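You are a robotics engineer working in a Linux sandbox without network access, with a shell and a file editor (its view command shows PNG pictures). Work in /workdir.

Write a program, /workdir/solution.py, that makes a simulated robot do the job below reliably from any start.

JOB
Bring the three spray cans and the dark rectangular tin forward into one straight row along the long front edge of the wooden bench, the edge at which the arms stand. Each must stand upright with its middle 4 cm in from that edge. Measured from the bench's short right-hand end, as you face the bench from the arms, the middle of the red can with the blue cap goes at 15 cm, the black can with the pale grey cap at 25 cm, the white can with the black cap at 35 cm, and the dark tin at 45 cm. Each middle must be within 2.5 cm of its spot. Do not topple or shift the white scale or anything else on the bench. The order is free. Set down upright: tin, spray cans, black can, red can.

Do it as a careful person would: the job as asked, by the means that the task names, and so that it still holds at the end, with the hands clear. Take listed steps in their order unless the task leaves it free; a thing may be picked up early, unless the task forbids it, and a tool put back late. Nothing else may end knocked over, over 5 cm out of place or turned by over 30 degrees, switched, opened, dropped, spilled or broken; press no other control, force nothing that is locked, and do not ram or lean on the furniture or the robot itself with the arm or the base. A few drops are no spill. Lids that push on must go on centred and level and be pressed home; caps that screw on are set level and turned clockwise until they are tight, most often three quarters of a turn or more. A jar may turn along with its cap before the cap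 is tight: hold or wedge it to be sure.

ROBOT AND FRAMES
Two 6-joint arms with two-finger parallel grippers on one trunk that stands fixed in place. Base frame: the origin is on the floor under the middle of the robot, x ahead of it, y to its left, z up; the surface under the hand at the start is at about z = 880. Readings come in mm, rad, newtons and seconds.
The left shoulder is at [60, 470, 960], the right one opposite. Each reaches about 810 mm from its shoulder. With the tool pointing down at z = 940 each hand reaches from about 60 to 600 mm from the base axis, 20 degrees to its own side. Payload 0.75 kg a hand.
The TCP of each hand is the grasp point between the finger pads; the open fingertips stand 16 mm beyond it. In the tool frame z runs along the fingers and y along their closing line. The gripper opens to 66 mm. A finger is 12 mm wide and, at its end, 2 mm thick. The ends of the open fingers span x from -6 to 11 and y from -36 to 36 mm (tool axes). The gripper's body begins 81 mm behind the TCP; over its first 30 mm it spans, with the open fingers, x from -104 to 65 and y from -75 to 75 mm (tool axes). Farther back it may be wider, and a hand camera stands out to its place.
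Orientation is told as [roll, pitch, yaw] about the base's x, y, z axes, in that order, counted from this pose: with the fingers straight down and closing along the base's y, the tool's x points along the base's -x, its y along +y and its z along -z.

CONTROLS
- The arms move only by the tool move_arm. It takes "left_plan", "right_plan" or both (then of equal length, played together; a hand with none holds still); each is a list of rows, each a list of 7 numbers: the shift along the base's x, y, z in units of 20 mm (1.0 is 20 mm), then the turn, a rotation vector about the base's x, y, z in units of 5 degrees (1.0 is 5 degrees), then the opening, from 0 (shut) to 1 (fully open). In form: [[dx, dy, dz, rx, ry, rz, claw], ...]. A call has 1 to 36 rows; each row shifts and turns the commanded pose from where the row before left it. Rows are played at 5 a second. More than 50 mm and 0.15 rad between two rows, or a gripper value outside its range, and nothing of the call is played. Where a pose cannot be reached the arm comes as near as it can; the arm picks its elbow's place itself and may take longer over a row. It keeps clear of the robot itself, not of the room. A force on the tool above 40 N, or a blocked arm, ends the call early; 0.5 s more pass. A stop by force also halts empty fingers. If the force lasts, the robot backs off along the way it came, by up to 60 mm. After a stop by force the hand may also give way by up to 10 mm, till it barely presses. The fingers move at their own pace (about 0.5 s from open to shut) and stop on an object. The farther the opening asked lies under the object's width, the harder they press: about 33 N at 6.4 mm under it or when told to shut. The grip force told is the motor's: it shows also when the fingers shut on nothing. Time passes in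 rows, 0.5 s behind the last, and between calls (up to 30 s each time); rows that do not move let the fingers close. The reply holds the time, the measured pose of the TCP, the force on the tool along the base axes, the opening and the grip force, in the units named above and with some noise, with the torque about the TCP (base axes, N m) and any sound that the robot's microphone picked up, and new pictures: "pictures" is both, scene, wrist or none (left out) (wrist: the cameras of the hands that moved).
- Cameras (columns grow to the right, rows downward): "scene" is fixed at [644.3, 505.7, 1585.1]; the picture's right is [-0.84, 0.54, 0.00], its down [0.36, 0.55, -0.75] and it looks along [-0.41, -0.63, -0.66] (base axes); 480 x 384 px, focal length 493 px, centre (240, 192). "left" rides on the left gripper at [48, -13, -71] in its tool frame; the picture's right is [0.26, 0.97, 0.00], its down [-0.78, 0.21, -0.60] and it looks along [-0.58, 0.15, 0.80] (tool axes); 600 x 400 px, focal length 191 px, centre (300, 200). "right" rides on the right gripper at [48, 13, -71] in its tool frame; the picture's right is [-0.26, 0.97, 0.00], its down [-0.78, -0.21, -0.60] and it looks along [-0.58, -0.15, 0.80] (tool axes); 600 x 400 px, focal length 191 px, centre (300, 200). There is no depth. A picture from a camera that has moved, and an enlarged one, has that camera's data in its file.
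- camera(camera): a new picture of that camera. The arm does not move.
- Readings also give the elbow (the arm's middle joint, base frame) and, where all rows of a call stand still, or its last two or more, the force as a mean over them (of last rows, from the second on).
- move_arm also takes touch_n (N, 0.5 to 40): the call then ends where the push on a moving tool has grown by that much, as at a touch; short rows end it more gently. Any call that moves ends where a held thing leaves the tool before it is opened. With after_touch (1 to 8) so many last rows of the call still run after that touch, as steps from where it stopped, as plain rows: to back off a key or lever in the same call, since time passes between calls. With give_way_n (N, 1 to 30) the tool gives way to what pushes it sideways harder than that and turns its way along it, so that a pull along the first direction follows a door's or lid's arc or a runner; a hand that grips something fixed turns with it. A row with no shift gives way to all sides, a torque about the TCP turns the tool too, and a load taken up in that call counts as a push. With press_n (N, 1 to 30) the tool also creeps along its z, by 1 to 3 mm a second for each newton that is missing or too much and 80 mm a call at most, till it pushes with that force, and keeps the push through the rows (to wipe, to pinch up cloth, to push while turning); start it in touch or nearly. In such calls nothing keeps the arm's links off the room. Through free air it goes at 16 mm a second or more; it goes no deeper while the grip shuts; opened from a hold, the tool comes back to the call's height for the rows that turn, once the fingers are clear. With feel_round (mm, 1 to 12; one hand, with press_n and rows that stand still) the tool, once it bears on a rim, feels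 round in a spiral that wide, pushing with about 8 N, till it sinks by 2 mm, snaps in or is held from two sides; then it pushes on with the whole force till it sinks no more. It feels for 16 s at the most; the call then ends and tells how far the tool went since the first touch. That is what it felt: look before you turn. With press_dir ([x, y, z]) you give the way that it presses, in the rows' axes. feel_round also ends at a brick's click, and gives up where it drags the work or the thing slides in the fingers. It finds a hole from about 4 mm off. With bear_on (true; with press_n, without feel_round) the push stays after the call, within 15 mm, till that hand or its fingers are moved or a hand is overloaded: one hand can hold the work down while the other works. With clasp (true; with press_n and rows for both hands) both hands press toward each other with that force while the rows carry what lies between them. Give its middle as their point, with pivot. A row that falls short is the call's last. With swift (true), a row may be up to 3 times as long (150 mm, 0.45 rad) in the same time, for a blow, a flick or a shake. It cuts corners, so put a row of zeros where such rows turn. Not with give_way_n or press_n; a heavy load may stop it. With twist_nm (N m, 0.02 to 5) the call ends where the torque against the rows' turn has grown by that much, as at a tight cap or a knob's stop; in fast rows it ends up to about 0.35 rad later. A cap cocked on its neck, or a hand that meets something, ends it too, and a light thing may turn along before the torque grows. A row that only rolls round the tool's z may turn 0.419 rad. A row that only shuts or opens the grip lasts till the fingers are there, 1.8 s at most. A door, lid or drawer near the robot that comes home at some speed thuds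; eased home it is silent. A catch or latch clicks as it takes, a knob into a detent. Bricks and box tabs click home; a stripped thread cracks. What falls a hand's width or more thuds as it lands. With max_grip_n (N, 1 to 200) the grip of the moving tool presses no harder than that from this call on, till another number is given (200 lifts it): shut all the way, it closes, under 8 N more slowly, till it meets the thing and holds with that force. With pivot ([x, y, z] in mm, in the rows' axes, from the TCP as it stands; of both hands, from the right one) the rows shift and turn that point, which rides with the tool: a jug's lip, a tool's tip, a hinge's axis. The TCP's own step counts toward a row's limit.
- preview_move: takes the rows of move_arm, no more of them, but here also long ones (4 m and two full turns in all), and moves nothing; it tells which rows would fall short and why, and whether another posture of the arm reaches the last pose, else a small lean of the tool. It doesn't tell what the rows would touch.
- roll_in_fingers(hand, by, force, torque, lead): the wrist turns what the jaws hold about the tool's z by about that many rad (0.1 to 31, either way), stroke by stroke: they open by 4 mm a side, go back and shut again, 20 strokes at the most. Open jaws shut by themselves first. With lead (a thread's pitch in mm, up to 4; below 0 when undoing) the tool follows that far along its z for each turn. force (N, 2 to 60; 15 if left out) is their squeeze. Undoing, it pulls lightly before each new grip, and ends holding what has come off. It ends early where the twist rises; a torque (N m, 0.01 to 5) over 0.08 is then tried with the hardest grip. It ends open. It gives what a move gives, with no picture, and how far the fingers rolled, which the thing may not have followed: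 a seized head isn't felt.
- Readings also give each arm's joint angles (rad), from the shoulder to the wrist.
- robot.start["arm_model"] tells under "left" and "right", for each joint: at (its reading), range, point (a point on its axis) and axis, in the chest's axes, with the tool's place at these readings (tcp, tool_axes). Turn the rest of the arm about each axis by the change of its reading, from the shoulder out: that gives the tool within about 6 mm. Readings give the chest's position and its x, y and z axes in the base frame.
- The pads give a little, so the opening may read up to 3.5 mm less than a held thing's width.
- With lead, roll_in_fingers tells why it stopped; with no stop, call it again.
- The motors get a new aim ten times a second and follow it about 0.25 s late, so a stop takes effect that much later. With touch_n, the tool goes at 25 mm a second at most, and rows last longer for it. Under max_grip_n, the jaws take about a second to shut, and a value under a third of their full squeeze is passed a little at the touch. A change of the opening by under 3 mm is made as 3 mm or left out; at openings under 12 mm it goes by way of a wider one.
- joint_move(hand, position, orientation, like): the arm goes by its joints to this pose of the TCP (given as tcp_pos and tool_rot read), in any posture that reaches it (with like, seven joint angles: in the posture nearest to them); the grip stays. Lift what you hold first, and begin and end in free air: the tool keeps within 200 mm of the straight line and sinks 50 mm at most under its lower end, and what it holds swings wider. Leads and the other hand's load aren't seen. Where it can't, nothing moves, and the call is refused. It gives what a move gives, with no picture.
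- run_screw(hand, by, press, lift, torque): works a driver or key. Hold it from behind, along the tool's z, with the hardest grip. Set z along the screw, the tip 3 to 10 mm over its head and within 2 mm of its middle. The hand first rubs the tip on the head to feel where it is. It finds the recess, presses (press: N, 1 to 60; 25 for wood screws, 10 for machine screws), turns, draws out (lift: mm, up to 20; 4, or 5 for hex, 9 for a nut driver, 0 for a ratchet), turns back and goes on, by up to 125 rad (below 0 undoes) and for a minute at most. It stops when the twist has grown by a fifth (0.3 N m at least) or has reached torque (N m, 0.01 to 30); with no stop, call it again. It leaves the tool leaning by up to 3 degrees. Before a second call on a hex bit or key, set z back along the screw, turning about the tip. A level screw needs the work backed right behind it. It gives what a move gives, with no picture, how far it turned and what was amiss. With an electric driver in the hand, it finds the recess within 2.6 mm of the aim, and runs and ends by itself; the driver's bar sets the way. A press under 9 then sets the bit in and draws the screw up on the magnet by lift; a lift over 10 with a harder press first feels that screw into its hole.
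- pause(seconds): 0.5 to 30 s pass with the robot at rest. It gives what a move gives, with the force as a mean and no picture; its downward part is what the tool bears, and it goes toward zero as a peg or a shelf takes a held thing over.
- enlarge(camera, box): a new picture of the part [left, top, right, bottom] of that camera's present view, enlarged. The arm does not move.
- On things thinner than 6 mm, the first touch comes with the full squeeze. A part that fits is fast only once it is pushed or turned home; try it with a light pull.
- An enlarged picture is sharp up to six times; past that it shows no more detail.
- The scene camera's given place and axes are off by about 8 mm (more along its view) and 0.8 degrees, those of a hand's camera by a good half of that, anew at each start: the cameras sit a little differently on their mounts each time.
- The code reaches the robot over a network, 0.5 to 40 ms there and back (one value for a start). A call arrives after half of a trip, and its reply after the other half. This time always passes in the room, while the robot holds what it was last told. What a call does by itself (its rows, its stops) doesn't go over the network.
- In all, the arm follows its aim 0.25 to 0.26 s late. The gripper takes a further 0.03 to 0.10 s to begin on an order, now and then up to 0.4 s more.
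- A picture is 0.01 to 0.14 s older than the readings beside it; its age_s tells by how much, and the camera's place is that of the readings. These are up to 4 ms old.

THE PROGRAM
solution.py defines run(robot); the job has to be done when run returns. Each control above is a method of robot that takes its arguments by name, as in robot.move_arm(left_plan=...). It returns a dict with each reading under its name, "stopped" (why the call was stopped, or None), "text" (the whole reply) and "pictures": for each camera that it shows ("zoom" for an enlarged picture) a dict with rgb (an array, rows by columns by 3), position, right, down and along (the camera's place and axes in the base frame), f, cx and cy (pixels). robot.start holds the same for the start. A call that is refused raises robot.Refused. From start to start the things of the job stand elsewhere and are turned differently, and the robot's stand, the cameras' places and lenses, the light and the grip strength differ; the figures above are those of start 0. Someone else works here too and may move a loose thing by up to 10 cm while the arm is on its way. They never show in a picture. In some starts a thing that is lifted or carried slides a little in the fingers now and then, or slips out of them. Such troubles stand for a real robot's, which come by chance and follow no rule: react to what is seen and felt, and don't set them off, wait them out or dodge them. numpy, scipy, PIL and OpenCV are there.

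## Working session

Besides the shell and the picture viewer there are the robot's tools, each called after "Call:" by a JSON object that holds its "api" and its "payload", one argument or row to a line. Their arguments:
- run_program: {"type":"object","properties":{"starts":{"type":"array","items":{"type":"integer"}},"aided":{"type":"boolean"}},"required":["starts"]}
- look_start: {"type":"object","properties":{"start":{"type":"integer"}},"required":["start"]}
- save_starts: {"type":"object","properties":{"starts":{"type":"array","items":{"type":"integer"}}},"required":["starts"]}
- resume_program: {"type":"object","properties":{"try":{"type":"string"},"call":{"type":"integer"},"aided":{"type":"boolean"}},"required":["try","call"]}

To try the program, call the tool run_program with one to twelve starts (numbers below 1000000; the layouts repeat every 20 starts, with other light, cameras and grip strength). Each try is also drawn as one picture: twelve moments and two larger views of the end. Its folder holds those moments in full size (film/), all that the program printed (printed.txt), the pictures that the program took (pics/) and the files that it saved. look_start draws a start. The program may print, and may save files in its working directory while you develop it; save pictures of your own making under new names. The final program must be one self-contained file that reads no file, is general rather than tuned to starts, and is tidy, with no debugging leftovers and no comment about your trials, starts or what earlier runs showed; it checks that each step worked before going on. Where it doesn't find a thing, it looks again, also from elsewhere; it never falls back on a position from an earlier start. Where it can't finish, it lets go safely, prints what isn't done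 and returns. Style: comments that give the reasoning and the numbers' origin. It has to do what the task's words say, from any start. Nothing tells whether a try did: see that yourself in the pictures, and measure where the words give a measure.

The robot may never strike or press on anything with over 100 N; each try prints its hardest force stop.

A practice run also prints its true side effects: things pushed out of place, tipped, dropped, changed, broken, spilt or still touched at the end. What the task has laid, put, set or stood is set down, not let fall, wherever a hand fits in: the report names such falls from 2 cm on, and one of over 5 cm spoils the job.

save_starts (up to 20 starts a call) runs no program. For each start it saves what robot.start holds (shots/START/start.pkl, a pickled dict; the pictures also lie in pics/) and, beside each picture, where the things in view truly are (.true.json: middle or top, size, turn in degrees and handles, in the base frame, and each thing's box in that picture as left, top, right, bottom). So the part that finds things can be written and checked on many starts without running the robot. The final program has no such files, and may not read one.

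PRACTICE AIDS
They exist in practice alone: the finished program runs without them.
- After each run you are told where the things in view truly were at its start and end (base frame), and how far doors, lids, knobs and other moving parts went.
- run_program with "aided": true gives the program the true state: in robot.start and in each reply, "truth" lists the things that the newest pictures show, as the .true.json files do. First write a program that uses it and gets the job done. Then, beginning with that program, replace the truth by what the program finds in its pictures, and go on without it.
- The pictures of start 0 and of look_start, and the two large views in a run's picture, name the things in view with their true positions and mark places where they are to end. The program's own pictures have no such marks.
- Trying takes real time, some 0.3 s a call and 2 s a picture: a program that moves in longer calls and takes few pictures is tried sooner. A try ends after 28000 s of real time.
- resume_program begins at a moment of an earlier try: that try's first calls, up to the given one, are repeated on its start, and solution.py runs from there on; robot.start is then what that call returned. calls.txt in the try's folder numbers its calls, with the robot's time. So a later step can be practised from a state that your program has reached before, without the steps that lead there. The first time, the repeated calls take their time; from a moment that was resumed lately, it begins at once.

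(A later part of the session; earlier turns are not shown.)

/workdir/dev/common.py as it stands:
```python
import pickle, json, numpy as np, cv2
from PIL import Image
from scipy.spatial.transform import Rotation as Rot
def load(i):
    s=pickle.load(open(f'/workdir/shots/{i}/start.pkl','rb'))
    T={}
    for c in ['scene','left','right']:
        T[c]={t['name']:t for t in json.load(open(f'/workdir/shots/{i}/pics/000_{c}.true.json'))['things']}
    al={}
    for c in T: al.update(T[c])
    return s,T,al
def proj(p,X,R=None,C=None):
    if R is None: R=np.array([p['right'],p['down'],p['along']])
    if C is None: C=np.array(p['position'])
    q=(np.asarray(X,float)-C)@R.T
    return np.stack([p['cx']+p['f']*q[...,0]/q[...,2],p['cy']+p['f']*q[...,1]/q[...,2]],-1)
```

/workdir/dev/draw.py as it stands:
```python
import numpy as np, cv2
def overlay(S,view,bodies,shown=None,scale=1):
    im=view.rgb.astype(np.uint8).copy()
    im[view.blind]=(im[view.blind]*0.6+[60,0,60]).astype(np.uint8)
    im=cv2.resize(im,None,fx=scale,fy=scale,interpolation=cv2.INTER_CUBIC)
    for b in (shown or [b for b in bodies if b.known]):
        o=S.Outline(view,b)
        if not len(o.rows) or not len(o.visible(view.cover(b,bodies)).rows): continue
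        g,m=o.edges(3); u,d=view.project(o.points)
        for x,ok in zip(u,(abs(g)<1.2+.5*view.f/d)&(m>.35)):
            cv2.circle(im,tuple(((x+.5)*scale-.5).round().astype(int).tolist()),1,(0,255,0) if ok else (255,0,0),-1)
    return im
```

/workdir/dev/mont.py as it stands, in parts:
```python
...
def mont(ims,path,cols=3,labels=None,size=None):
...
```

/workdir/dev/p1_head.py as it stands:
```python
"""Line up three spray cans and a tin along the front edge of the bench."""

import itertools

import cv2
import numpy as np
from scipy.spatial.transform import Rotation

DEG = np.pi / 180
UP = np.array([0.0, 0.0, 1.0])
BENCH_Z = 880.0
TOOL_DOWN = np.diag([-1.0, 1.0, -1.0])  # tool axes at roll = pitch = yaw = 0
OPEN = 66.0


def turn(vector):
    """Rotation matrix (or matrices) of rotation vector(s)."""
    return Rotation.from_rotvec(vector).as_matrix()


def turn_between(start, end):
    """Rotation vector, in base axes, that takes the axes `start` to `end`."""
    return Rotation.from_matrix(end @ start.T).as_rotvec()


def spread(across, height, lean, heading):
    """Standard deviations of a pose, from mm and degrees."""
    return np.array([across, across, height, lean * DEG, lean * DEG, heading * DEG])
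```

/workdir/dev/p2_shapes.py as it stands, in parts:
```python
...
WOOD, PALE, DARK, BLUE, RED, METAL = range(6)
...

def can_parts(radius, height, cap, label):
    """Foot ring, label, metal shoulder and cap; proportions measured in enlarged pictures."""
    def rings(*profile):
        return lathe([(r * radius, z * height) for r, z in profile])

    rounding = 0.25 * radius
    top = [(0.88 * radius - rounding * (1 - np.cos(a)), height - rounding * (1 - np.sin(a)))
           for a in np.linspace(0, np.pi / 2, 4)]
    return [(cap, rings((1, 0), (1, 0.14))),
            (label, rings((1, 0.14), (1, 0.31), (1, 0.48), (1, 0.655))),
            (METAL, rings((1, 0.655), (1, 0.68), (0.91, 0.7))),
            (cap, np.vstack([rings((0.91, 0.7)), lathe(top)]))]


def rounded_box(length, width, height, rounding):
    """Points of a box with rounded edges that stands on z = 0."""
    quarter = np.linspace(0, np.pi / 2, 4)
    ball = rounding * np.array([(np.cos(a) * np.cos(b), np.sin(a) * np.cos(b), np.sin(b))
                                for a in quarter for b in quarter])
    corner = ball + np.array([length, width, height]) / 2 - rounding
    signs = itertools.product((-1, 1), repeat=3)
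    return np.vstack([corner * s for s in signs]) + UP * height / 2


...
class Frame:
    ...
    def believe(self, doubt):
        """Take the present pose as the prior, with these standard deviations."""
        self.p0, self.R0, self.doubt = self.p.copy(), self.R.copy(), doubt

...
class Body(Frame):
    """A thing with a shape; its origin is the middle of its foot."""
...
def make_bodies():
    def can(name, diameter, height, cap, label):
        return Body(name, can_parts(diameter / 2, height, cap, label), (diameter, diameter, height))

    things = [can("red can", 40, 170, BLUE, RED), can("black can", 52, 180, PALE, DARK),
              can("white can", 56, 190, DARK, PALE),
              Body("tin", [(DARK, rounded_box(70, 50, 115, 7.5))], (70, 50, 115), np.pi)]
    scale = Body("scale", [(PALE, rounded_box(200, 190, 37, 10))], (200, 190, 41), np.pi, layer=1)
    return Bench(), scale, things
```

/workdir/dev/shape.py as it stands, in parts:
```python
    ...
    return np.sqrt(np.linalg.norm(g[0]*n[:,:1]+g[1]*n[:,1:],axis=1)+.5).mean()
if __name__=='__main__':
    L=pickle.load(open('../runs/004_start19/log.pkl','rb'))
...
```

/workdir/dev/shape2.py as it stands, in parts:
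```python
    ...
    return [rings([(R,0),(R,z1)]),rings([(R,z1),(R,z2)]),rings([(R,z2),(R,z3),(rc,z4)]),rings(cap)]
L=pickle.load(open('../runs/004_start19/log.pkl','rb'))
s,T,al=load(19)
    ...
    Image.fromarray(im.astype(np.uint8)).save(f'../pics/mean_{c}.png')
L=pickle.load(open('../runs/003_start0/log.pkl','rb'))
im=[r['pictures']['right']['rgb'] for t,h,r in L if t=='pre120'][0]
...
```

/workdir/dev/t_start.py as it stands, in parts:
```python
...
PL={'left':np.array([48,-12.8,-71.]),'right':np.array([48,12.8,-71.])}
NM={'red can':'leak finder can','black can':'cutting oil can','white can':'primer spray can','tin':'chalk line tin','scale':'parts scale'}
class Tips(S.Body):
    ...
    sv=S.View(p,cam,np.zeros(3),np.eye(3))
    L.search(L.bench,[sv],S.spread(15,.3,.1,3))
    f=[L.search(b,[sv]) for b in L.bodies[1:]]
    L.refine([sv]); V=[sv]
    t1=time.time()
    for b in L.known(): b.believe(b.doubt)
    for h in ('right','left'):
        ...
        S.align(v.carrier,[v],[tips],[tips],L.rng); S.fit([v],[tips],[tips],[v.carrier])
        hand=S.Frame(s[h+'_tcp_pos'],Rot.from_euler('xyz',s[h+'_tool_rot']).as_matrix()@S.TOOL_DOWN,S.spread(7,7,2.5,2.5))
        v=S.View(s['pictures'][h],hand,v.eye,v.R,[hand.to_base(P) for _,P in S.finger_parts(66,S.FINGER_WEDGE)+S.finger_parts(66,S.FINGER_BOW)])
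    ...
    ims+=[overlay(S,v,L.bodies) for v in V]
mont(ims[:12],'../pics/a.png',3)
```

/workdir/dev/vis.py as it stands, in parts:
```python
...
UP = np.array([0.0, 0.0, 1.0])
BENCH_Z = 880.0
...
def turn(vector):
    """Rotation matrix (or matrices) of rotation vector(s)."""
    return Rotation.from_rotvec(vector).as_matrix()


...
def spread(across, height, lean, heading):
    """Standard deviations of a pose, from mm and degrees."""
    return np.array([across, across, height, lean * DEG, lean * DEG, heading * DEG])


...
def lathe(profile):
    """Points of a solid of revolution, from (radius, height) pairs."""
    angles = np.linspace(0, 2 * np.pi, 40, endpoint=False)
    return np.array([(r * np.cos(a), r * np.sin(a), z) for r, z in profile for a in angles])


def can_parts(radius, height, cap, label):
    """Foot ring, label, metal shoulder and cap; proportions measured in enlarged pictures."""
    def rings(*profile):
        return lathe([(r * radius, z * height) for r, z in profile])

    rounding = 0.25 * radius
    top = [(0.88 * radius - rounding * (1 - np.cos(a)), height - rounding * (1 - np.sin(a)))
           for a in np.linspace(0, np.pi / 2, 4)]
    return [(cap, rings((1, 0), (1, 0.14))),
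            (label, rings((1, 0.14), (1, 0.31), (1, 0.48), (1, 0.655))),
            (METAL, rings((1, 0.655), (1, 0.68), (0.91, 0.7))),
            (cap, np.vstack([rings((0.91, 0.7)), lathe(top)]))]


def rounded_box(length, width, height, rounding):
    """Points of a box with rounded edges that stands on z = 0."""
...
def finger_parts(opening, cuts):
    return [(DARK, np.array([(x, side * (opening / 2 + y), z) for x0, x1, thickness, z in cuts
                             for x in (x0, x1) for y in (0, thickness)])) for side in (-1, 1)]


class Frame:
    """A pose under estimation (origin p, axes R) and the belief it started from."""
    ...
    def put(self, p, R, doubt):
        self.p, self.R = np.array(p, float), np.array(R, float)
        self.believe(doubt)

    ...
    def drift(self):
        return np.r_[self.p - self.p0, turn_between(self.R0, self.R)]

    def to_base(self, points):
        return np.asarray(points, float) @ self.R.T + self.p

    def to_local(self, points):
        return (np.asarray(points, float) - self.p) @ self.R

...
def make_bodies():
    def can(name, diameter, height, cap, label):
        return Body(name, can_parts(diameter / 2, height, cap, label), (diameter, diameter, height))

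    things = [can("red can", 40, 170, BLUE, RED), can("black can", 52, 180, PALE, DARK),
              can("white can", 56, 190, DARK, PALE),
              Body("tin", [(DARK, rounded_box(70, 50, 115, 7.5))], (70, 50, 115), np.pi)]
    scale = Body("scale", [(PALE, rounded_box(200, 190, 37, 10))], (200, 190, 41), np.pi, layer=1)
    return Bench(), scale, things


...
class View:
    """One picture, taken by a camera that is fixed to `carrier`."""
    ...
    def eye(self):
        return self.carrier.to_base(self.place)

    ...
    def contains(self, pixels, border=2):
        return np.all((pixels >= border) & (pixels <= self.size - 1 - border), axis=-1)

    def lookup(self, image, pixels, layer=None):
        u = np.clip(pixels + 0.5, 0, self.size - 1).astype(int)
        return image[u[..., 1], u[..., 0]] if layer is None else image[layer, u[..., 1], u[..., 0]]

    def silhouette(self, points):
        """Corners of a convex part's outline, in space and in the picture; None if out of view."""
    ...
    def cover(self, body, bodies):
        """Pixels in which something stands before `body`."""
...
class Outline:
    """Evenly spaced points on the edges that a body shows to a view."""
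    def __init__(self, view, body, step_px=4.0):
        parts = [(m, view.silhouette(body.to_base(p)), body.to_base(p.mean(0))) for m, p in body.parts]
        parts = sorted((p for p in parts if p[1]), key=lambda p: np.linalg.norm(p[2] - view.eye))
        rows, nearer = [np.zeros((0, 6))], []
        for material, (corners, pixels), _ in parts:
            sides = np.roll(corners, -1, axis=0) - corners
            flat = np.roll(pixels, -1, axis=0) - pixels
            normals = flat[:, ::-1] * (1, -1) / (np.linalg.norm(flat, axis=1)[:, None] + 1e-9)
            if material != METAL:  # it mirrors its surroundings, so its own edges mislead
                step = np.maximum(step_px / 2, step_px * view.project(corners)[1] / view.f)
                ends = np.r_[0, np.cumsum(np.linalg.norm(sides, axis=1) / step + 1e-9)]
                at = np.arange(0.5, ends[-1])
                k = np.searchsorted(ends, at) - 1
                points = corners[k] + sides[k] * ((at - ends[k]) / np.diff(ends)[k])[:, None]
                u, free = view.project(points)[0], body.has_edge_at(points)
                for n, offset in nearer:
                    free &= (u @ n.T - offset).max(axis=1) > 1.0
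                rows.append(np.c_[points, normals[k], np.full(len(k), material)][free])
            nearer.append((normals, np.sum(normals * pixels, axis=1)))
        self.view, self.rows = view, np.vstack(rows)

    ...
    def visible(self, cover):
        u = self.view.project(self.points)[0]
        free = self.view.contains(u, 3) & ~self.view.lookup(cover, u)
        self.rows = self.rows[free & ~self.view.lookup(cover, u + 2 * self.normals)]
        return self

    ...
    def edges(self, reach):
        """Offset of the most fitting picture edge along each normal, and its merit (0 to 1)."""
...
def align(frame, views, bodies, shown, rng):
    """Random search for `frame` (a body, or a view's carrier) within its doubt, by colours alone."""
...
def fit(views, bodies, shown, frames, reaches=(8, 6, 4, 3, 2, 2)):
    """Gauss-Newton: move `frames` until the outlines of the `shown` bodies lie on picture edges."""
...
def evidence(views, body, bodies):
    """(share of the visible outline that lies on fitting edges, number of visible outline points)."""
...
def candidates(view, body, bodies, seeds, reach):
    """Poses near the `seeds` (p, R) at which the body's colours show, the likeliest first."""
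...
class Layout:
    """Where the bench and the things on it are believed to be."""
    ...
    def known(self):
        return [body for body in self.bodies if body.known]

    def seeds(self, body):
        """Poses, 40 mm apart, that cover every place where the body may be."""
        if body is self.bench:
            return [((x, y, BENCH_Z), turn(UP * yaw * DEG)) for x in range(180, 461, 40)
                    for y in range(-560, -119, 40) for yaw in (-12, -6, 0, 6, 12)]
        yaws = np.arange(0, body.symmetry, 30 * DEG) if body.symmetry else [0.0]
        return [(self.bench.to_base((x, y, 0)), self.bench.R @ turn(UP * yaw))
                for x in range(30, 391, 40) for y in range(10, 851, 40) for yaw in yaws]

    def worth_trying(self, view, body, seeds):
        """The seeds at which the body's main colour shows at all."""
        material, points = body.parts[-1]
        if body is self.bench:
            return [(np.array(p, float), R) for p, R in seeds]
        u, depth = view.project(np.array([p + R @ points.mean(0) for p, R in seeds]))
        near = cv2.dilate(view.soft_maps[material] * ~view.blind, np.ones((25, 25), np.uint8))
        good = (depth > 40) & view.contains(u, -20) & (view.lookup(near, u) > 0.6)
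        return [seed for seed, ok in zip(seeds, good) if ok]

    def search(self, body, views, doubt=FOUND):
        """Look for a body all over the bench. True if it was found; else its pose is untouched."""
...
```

View /workdir/pics/a.png

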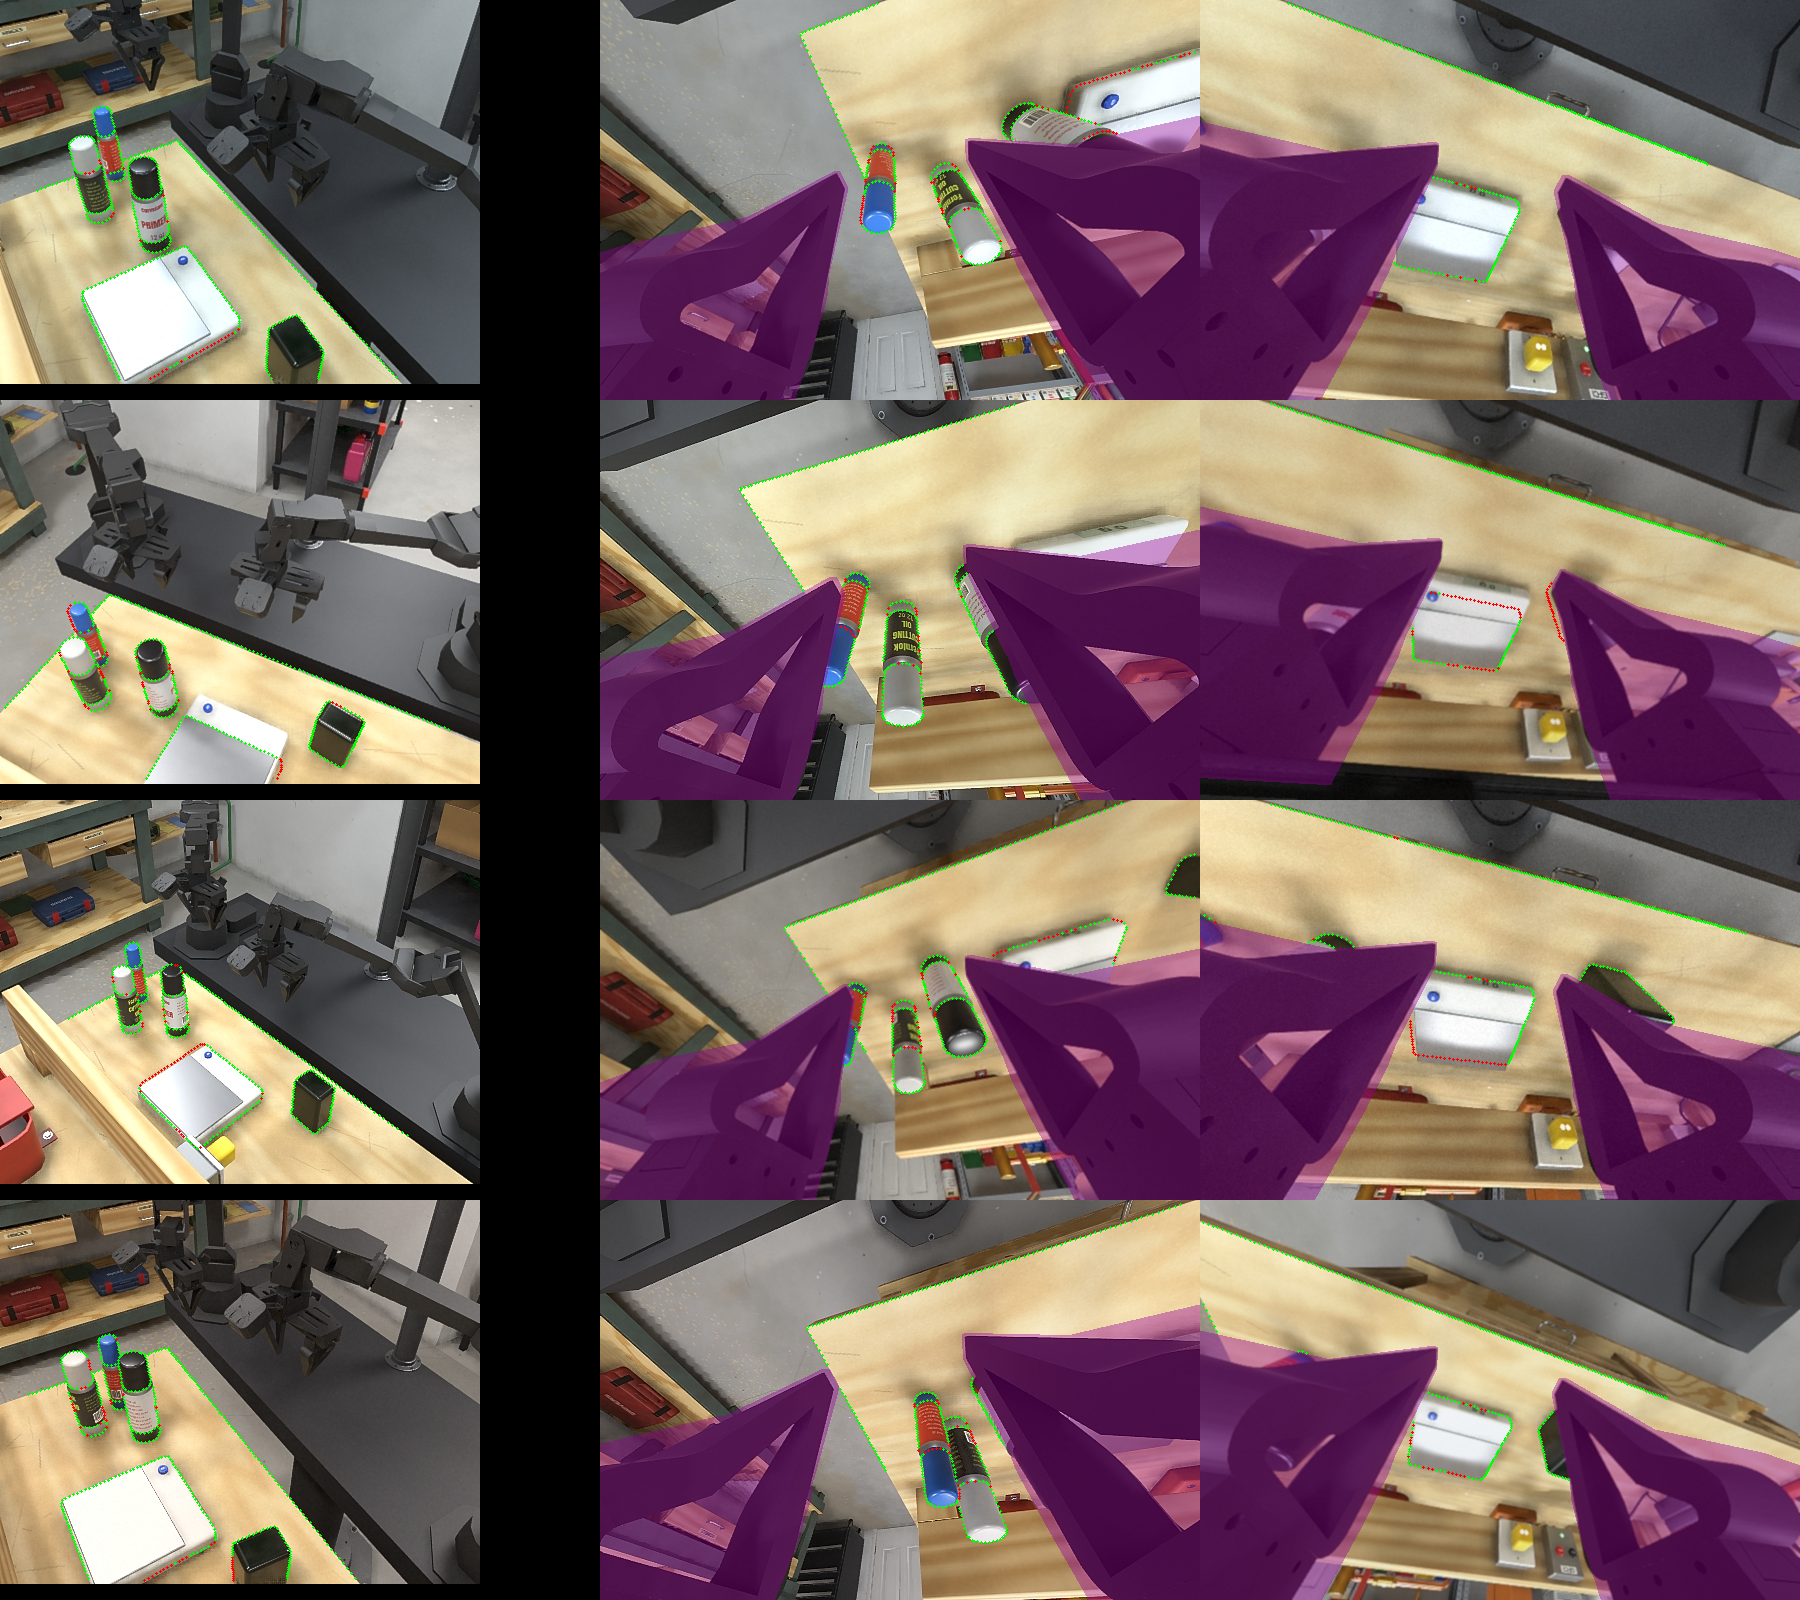

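```bash
cd /workdir/dev; cat > shape3.py <<'EOF'
from common import *
import vis as S, time, sys
from draw import overlay; from mont import mont
AX={'left':np.array([[.2561,.9666,0],[-.7756,.2055,-.5969],[-.577,.1528,.8024]])}; AX['right']=AX['left']*[[-1,1,1],[1,-1,1],[1,-1,1]]
PL={'left':np.array([48,-12.8,-71.]),'right':np.array([48,12.8,-71.])}
NM={'red can':'leak finder can','black can':'cutting oil can','white can':'primer spray can','tin':'chalk line tin','scale':'parts scale'}
class Tips(S.Body):
    def has_edge_at(self,p): return self.to_local(p)[:,2]>-22
def can(R,H,cap,label,q):
    z1,z2,z4,rc,rt,rr=q
    top=[(rt-rr*(1-np.cos(a)),H-rr*(1-np.sin(a))) for a in np.linspace(0,np.pi/2,4)]
    return [(cap,S.lathe([(R,0),(R,z1)])),(label,S.lathe([(R,z) for z in np.linspace(z1,z2,4)])),(S.METAL,S.lathe([(R,z2),(R,(z2+z4)/2+1),(rc,z4)])),(cap,S.lathe([(rc,z4)]+top))]
def scale(q):
    l,w,h,r,z0,pl,pw,px,ph=q
    plate=np.array([(px+x*pl/2,y*pw/2,z) for x in np.linspace(-1,1,5) for y in np.linspace(-1,1,5) for z in (ph,)])
    return [(S.PALE,np.vstack([S.rounded_box(l,w,h-z0,r)+[0,0,z0],plate]))]
MK={'red can':lambda q:can(20,170,S.BLUE,S.RED,q),'black can':lambda q:can(26,180,S.PALE,S.DARK,q),'white can':lambda q:can(28,190,S.DARK,S.PALE,q),'scale':scale,'tin':lambda q:[(S.DARK,S.rounded_box(*q))]}
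Q={n:np.array([.14*H,.655*H,.7*H,.91*R,.88*R,.25*R]) for n,R,H in (('red can',20,170),('black can',26,180),('white can',28,190))}
Q['scale']=np.array([200,190,37,10,0,140,170,25,41.]); Q['tin']=np.array([70,50,115,7.5])
def truth_layout(al):
    L=S.Layout(); co=np.array(al['parts scale']['centre'][:2])-[250,430]
    L.bench.put([*co,880],np.eye(3),S.FIXED); L.bench.known=True
    for b in L.bodies[1:]:
        t=al[NM[b.name]]; b.put([*t['centre'][:2],880],S.turn(S.UP*np.radians(t['yaw']+(90 if b.name=='scale' else 0))),S.FIXED); b.known=True
    return L
if __name__=='__main__':
  D=[]
  def add(L,s,h):
    p=s['pictures'][h if h in s['pictures'] else 'zoom']
    if h in('scene','zoom'):
        v=S.View(p,S.Frame(p['position'],np.array([p['right'],p['down'],p['along']]).T,S.spread(6,6,.5,.5)),np.zeros(3),np.eye(3))
    else:
        v=S.View(p,S.Frame(np.zeros(3),np.eye(3),S.spread(3,3,.3,.3)),PL[h],AX[h])
        tips=Tips('tips',S.finger_parts(66,S.FINGER_WEDGE),(0,0,0)); tips.p=np.zeros(3); tips.known=True
        S.align(v.carrier,[v],[tips],[tips],L.rng); S.fit([v],[tips],[tips],[v.carrier])
        hand=S.Frame(s[h+'_tcp_pos'],Rot.from_euler('xyz',s[h+'_tool_rot']).as_matrix()@S.TOOL_DOWN,S.spread(7,7,2.5,2.5))
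        v=S.View(p,hand,v.eye,v.R,[hand.to_base(P) for _,P in S.finger_parts(66,S.FINGER_WEDGE)+S.finger_parts(66,S.FINGER_BOW)])
    S.align(v.carrier,[v],L.bodies,L.bodies,L.rng); S.fit([v],L.bodies,L.bodies,[v.carrier]); D.append((L,v,h))
  for i in (0,1,2,5,6,9,12,14,18,19):
    s,T,al=load(i); L=truth_layout(al)
    for h in ('scene','right','left'): add(L,s,h)
  for run,i in (('003_start0',0),('004_start19',19)):
    L=truth_layout(load(i)[2])
    for t,h,r in pickle.load(open(f'../runs/{run}/log.pkl','rb')):
        if h in r['pictures'] and 'closed' not in t and 'back' not in t: add(L,r,h)
  def cost(n,q):
    P=MK[n](q); tot=0;cnt=0
    for L,v,h in D:
        b=[b for b in L.bodies if b.name==n][0]; b.parts=P
        o=S.Outline(v,b)
        if len(o.rows)<4 or len(o.visible(v.cov[n]).rows)<4: continue
        g,m=o.edges(4); tot+=(m*(np.exp(-g**2/2)+np.exp(-g**2/12))).sum(); cnt+=len(g)
    return -tot/cnt
  for it,st in enumerate((3,2,1,.6)):
    for L,v,h in D: v.cov={b.name:v.cover(b,L.bodies) for b in L.bodies}
    for n in Q:
        c=cost(n,Q[n])
        for j in range(len(Q[n])):
            for sg in (1,-1):
                while True:
                    q=Q[n].copy(); q[j]+=sg*st*(.4 if 'can' in n and j>2 else 1); c2=cost(n,q)
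                    if c2<c-1e-4: c,Q[n]=c2,q
                    else: break
        cost(n,Q[n]); print(n,Q[n].round(1),round(c,3),flush=True)
    for L,v,h in D: S.fit([v],L.bodies,L.bodies,[v.carrier],(4,3,2))
  for L,v,h in D:
    d=v.carrier.drift()
    if h!='scene': print(h,d[:3].round(0),np.degrees(d[3:]).round(1),v.carrier.p.round(0),sum(S.evidence([v],b,L.bodies)[1] for b in L.bodies))
  mont([overlay(S,v,L.bodies,scale=1.5)[:380] for L,v,h in (D[-1],D[-5],D[-8],D[-12])],'../pics/a.png',2)
EOF
time python3 shape3.py | tail -47
```

```text
scale [200. 190.  37.  10.  -2. 132. 166.  25.  41.] -1.45
tin [ 70.   50.  115.    7.5] -1.655
red can [ 26.8 103.4 115.   17.   15.6   3.4] -1.642
black can [ 29.2 113.9 124.   22.9  22.5   5.7] -1.275
white can [ 30.6 108.4 134.   24.3  23.8   5.4] -1.49
scale [200. 190.  36.  10.  -2. 132. 169.  25.  41.] -1.482
tin [ 69.   50.  115.    7.5] -1.682
red can [ 26.8 102.8 115.   17.   15.6   3.9] -1.655
black can [ 29.8 114.5 124.   22.9  22.2   5.2] -1.282
white can [ 30.  108.4 134.   24.3  23.8   5.4] -1.492
scale [200.  190.   35.4   9.4  -2.  132.  170.2  25.6  41. ] -1.492
tin [ 69.   49.4 115.    7.5] -1.729
right [-2.  7.  1.] [ 3.  -1.3 -0.7] [ 347. -312. 1118.] 324
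left [-3. -1.  1.] [-1.4  2.7  3.2] [ 283.   50. 1081.] 255
right [ 1.  1. -0.] [0.4 0.2 1.7] [ 316. -161. 1081.] 355
left [ 1. -2. -0.] [ 1.5 -1.3  0.2] [ 279.   83. 1080.] 278
right [-5.  7.  3.] [ 2.  -0.3 -2.6] [ 276. -209. 1136.] 382
left [ 1. -4. -2.] [ 0.5 -1.  -2.4] [ 288.   37. 1077.] 337
right [ 1.  0. -3.] [ 0.1  1.3 -3. ] [ 277. -222. 1162.] 299
left [ 3.  2. -5.] [ 0.4  2.3 -2.5] [ 290.   40. 1075.] 327
right [1. 3. 1.] [-1.4 -0.9 -0.5] [ 309. -173. 1082.] 314
left [0. 0. 1.] [ 0.5 -0.4  1.5] [ 285.   59. 1105.] 255
right [-0. -3.  1.] [ 0.3  2.9 -0.5] [ 314. -165. 1082.] 291
left [ 0. -6. -2.] [-0.4 -1.6  2.2] [ 279.   76. 1078.] 331
right [ 8. -1. -5.] [-2.8 -1.7  0. ] [ 304. -296. 1151.] 273
left [ -2. -10.  -0.] [-2.  -1.   0.2] [ 286.   21. 1079.] 306
right [ 1.  5. -1.] [ 0.6 -2.9  0.2] [ 311. -318. 1081.] 353
left [-0. -6. -2.] [ 1.1 -1.6 -4.4] [ 290.   16. 1077.] 346
right [-1.  4. -1.] [ 0.  -0.1  0.1] [ 275. -218. 1130.] 334
left [-0.  1. -1.] [0.  2.4 1.3] [ 285.   56. 1080.] 331
right [ 5. -1. -4.] [-2.1  0.1  3.3] [ 308. -183. 1078.] 256
left [-5. -3.  1.] [-2.4  2.3 -0.4] [ 270.   89. 1082.] 276
right [-1.  5. -1.] [ 3.  -1.2  0.2] [ 328. -295. 1230.] 313
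right [-2.  6.  3.] [ 3.  -1.1  0.1] [ 349. -294. 1254.] 370
right [-8.  9.  3.] [3.1 0.8 1.1] [ 245. -239. 1205.] 357
right [-9.  3. -1.] [2.6 2.2 1. ] [ 303. -145. 1139.] 372
right [-10.   5.  -1.] [2.7 1.8 0.6] [ 338. -131. 1093.] 358
left [-4. -5.  3.] [-2.9  0.9 -1.5] [ 303.  289. 1199.] 296
right [ 3.  0. -4.] [-1.8  0.3  2.8] [ 324. -298. 1216.] 256
left [-5. -4.  1.] [-2.7  1.8  0.1] [ 328.  304. 1068.] 235
left [-5. -2.  0.] [-2.8  1.7  0.6] [ 353.  304. 1027.] 238
right [ 4.  1. -5.] [-3.1 -0.8  2.7] [ 374.  -74. 1122.] 475
right [ 4.  0. -4.] [-3.3 -0.9  2.8] [ 389.  -71. 1091.] 496
right [ 4.  1. -4.] [-3.3 -0.5  2.9] [ 411. -214. 1128.] 435
right [ 3.  1. -4.] [-3.4 -0.6  3. ] [ 426. -207. 1095.] 402
right [ 4.  1. -3.] [-3.5  0.2  2.8] [ 386. -319. 1119.] 334
right [ 4.  0. -3.] [-3.5  0.4  2.9] [ 403. -318. 1080.] 359
real	0m28.576s
user	0m27.903s
sys	0m0.780s
```

View /workdir/pics/a.png

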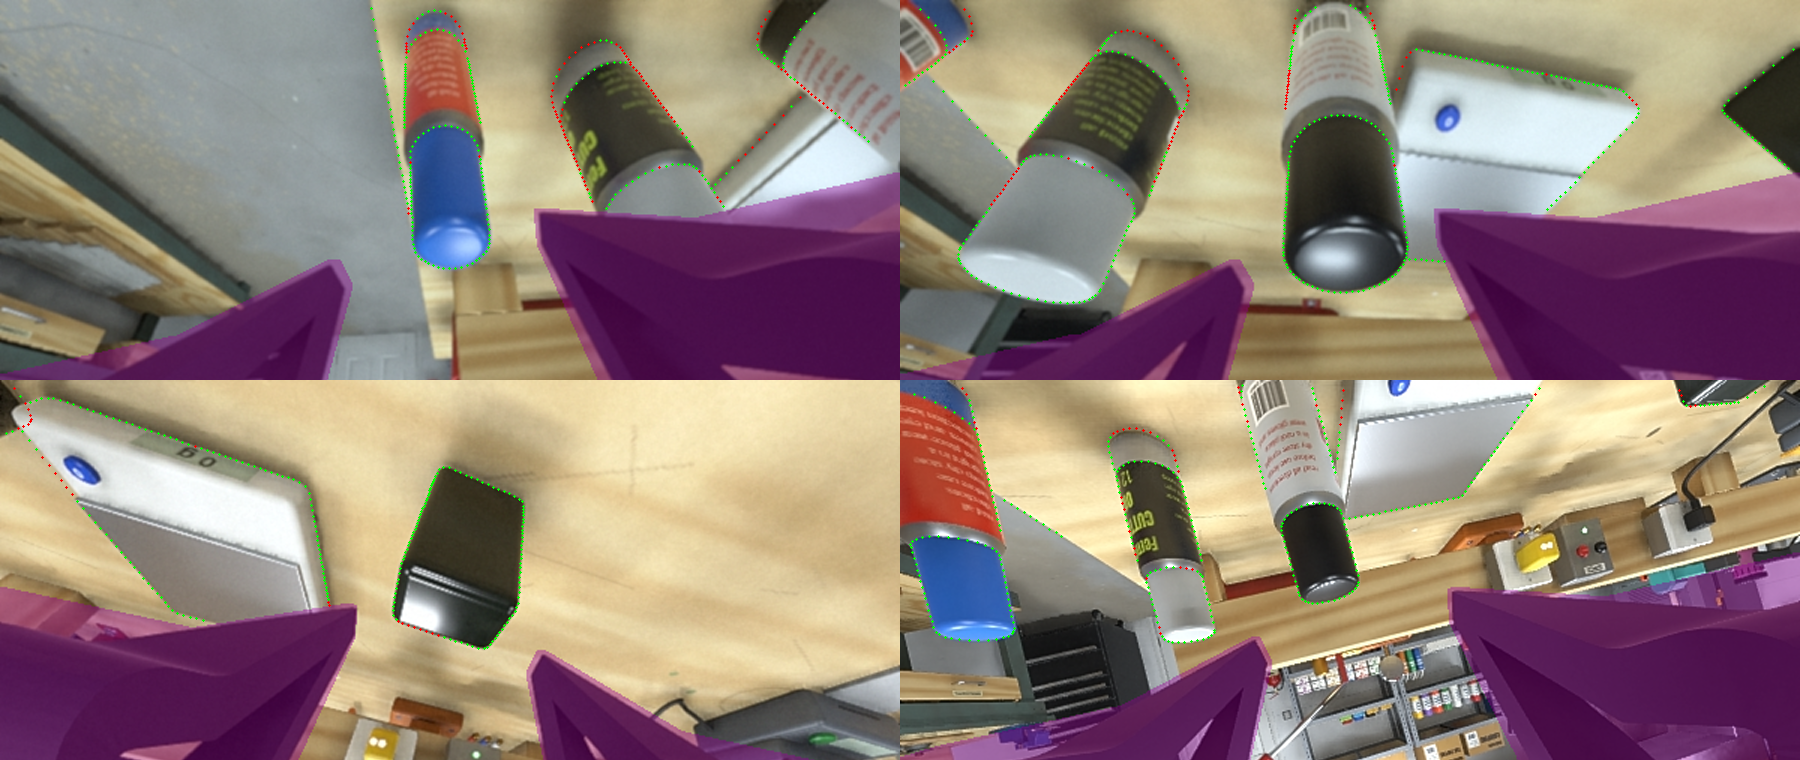

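```bash
cd /workdir/dev; python3 - <<'EOF'
s=open('p2_shapes.py').read()
a=s.index('def can_parts'); b=s.index('def rounded_box')
s=s[:a]+'''def can_parts(radius, height, cap, label):
    """Foot ring, label, metal shoulder and cap; the measures come from enlarged pictures."""
    foot, shoulder, neck = 0.16 * height, height - 65.5, height - 55.5
    rounding = 0.21 * radius
    top = [(radius - 4.1 - rounding * (1 - np.cos(a)), height - rounding * (1 - np.sin(a)))
           for a in np.linspace(0, np.pi / 2, 4)]
    return [(cap, lathe([(radius, 0), (radius, foot)])),
            (label, lathe([(radius, z) for z in np.linspace(foot, shoulder, 4)])),
            (METAL, lathe([(radius, shoulder), (radius, shoulder + 6), (radius - 3.2, neck)])),
            (cap, lathe([(radius - 3.2, neck)] + top))]


def scale_parts():
    """The housing with its plate, and the blue button that tells the front from the back."""
    plate = [(x, y, 41.0) for x in np.linspace(-41, 91, 5) for y in np.linspace(-85, 85, 5)]
    housing = np.vstack([rounded_box(200, 190, 38, 10) - 2 * UP, plate])
    return [(PALE, housing), (BLUE, lathe([(9.5, 36), (9.5, 42)]) + (-75, -60, 0))]


'''+s[b:]
s=s.replace('''Body("scale", [(PALE, rounded_box(200, 190, 37, 10))], (200, 190, 41), np.pi, layer=1)''','''Body("scale", scale_parts(), (200, 190, 41), 2 * np.pi, layer=1)''')
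open('p2_shapes.py','w').write(s)
s=open('p3_vision.py').read()
s=s.replace('''        parts = [(m, view.silhouette(body.to_base(p)), body.to_base(p.mean(0))) for m, p in body.parts]
        parts = sorted((p for p in parts if p[1]), key=lambda p: np.linalg.norm(p[2] - view.eye))
        rows, nearer = [np.zeros((0, 6))], []
        for material, (corners, pixels), _ in parts:
''','''        # The parts are stacked, so those nearer to the camera's level hide the others.
        level = body.to_local(view.eye)[2]
        rows, nearer = [np.zeros((0, 6))], []
        for material, shape in sorted(body.parts, key=lambda part: abs(part[1][:, 2].mean() - level)):
            found = view.silhouette(body.to_base(shape))
            if found is None:
                continue
            corners, pixels = found
''')
open('p3_vision.py','w').write(s)
s=open('p4_map.py').read()
s=s.replace('''        return [(self.bench.to_base((x, y, 0)), self.bench.R @ turn(UP * yaw))
                for x in range(30, 391, 40) for y in range(10, 851, 40) for yaw in yaws]''','''        places = np.array([(x, y, BENCH_Z) for x in range(230, 751, 40) for y in range(-540, 621, 40)], float)
        if self.bench.known:
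            inward, along, _ = self.bench.to_local(places).T
            places = places[(inward > -15) & (inward < 420) & (along > -15)]
        return [(p, R) for R in turn(np.outer(yaws, UP)) for p in places]''')
s=s.replace("        near = cv2.dilate(view.soft_maps[material] * ~view.blind, np.ones((25, 25), np.uint8))\n        good = (depth > 40) & view.contains(u, -20) & (view.lookup(near, u) > 0.6)",
"        absent = (view.maps[material] < 0.6) | view.blind\n        distance = cv2.distanceTransform(absent.astype(np.uint8), cv2.DIST_L2, 3)\n        good = (depth > 40) & view.contains(u, -20) & (view.lookup(distance, u) * depth / view.f < 30)")
open('p4_map.py','w').write(s)
s=open('t_start.py').read()
s=s.replace('''    L.search(L.bench,[sv],S.spread(15,.3,.1,3))
    f=[L.search(b,[sv]) for b in L.bodies[1:]]''','''    f=[L.search(b,[sv]) for b in L.things[::-1]+[L.scale]]
    L.search(L.bench,[sv],S.spread(15,.3,.1,3))''').replace("for b in L.known(): b.believe(b.doubt)","for b in L.known(): b.believe(S.spread(100,.3,.1,30))")
open('t_start.py','w').write(s)
EOF
cat p1_head.py p2_shapes.py p3_vision.py p4_map.py > vis.py; python3 t_start.py 14 6 19 1 0 2 3 4 5 7 8 9 10 11 12 13 15 16 17 18 | grep bench | cut -c1-120
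```

```text
14 3s 1s +++++ bench [-0. -2.] 0.5 sca [2 0] red [ 2 -1] bla [ 2 -1] whi [2 0] tin [2 1] | hands [ 2  3  1  1 -2  0] [-2
 6 3s 2s -++++ bench [-4. -3.] 0.1 sca [1 2] red [1 0] bla [1 0] whi [0 1] tin None | hands [-4  0  2 -1 -1  0] [-4 -3  
19 2s 1s +++++ bench [ 1. -3.] 0.1 sca [1 2] red [ 1 -1] bla [2 0] whi [0 1] tin [2 4] | hands [ 5 -3 -3 -2  0  3] [-3 -
 1 2s 2s -++++ bench [-2. -3.] -0.1 sca [1 0] red [ 1 -1] bla [ 1 -1] whi [0 0] tin [1 1] | hands [ 0 -2  0  0  0  1] [ 
 0 3s 1s +++++ bench [-1.  1.] -0.3 sca [0 2] red [ 1 -1] bla [1 0] whi [1 1] tin [1 7] | hands [-2  6  1  3 -1 -1] [ 0 
 2 3s 1s +++++ bench [ 2. -3.] 0.4 sca [1 0] red [ 1 -2] bla [ 1 -1] whi [ 1 -1] tin [1 2] | hands [-5  3  4  2  0 -2] [
 3 3s 1s +++++ bench [-3.  1.] -0.5 sca [1 0] red [ 0 -1] bla [ 0 -1] whi [ 0 -1] tin [1 3] | hands [-3  1 -2  0  1 -2] 
 4 3s 1s +++++ bench [ 9. -2.] 0.3 sca [0 0] red [0 0] bla [1 0] whi [ 1 -2] tin [0 1] | hands [ 5 -2  3  2  3  1] [-1 -
 5 3s 1s +++++ bench [-7.  0.] -0.2 sca [1 1] red [ 1 -1] bla [1 0] whi [0 0] tin [1 3] | hands [-5 -1 -2  0  2 -3] [-2 
 7 3s 1s ++-++ bench [-2.  2.] 0.1 sca [2 4] red [ 2 -2] bla [2 0] whi [2 1] tin [2 7] | hands [-3  3  1  1  1  1] [ 1 -
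 8 4s 1s +++++ bench [-1.  2.] 0.1 sca [ 1 -1] red [ 0 -1] bla [ 1 -2] whi [ 1 -1] tin [1 2] | hands [ 5  3  0 -2 -3 -4]
 9 3s 1s +++++ bench [-0.  5.] -0.1 sca [1 1] red [ 1 -2] bla [ 1 -1] whi [ 2 -1] tin [1 2] | hands [ 0  1  2  0  3 -1] 
10 3s 1s +++++ bench [-4. -2.] 0.1 sca [1 0] red [ 1 -1] bla [ 1 -1] whi [ 1 -1] tin [1 1] | hands [ 2 -4 -1 -2 -1  3] [
11 4s 1s +++++ bench [-2. -1.] 0.1 sca [ 0 -1] red [ 1 -1] bla [ 0 -1] whi [ 1 -1] tin [1 1] | hands [-2 -3  2  1  1  2]
12 3s 1s +++++ bench [-7.  2.] -0.2 sca [1 2] red [ 1 -1] bla [2 0] whi [1 1] tin [1 4] | hands [ 2  0 -4 -3 -2  0] [-6 
13 3s 1s +++-+ bench [-4. -4.] 0.2 sca [1 1] red [ 0 -2] bla [ 1 -1] whi [ 1 -1] tin [0 2] | hands [ 0 -1 -5  0 -1  0] [
15 3s 1s +++++ bench [-5. -8.] 0.1 sca [ 1 -1] red [ 2 -1] bla [1 0] whi [ 1 -1] tin [1 0] | hands [-2 -4  1 -2 -3  5] [
16 3s 2s +++-+ bench [-4.  0.] -0.2 sca [0 0] red [ 0 -1] bla [ 0 -1] whi [-1 -1] tin [1 1] | hands [-5  2  3  1  0 -2] 
17 3s 1s +++++ bench [ 1. -5.] 0.2 sca [1 0] red [ 1 -1] bla [1 0] whi [1 0] tin [1 1] | hands [ 1 -2  0  1 -1  3] [-1 -
18 3s 1s +++++ bench [-1. -6.] 0.3 sca [0 0] red [ 1 -1] bla [ 0 -1] whi [ 0 -1] tin [-1  0] | hands [-3 -3 -1  0  0  0]
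```

```bash
cd /workdir/dev; cat > dbg.py <<'EOF'
from common import *
import vis as S
from draw import overlay; from mont import mont
ims=[]
for i in (6,1):
    s,T,al=load(i); L=S.Layout(); p=s['pictures']['scene']
    v=S.View(p,S.Frame(p['position'],np.array([p['right'],p['down'],p['along']]).T,S.spread(6,6,.5,.5)),np.zeros(3),np.eye(3))
    b=L.things[3]; C=S.candidates(v,b,L.bodies,L.worth_trying(v,b,L.seeds(b)),20)
    print(al['chalk line tin'])
    for c in C[:8]: print(round(c[0],2),c[1],np.degrees(np.arctan2(c[2][1,0],c[2][0,0])).round())
    b.put(C[0][1],C[0][2],S.FOUND); b.known=True
    S.align(b,[v],L.bodies,[b],L.rng); print(b.p,np.degrees(b.yaw)); S.fit([v],L.bodies,[b],[b],(6,4,3,2)); print(b.p,np.degrees(b.yaw),S.evidence([v],b,L.bodies))
    ims+=[overlay(S,v,L.bodies,scale=3)[800:1150,900:1300],cv2.resize(np.dstack([v.maps[S.DARK],v.maps[S.WOOD],v.maps[S.PALE]]),None,fx=3,fy=3)[800:1150,900:1300]*255]
mont([i.astype(np.uint8) for i in ims],'../pics/a.png',4)
EOF
python3 dbg.py
```

```text
{'name': 'chalk line tin', 'centre': [490.0, 310.0, 937.0], 'size': [70.0, 50.0, 115.0], 'yaw': 180.0, 'tilt': 0, 'foot_top_z': [880.0, 995.0]}
1.98 [485. 300. 880.] 0.0
1.86 [490. 300. 880.] 0.0
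1.46 [490. 310. 880.] 150.0
1.44 [490. 310. 880.] 150.0
1.4 [ 400. -120.  880.] 30.0
1.4 [ 400. -120.  880.] 30.0
1.3 [ 250. -435.  880.] 0.0
1.3 [ 260. -425.  880.] 90.0
[486.97415822 305.86447434 880.00604419] -16.810729137490977
[487.33179745 304.79692867 879.99710064] -14.693779983424564 (np.float64(0.5079365079365079), 63)
{'name': 'chalk line tin', 'centre': [381.0, 250.0, 937.0], 'size': [70.0, 50.0, 115.0], 'yaw': -100.0, 'tilt': 0, 'foot_top_z': [880.0, 995.0]}
2.59 [390. 240. 880.] 90.0
2.55 [390. 240. 880.] 90.0
1.86 [380. 240. 880.] 150.0
1.85 [390. 240. 880.] 150.0
1.64 [385. 240. 880.] 60.0
1.59 [385. 240. 880.] 30.0
1.59 [385. 240. 880.] 60.0
1.57 [385. 240. 880.] 30.0
[391.24503157 240.58233803 880.11789235] 81.81939049688359
[391.34643544 241.31141704 879.99358923] 87.27081045269568 (np.float64(0.5538461538461539), 65)
```

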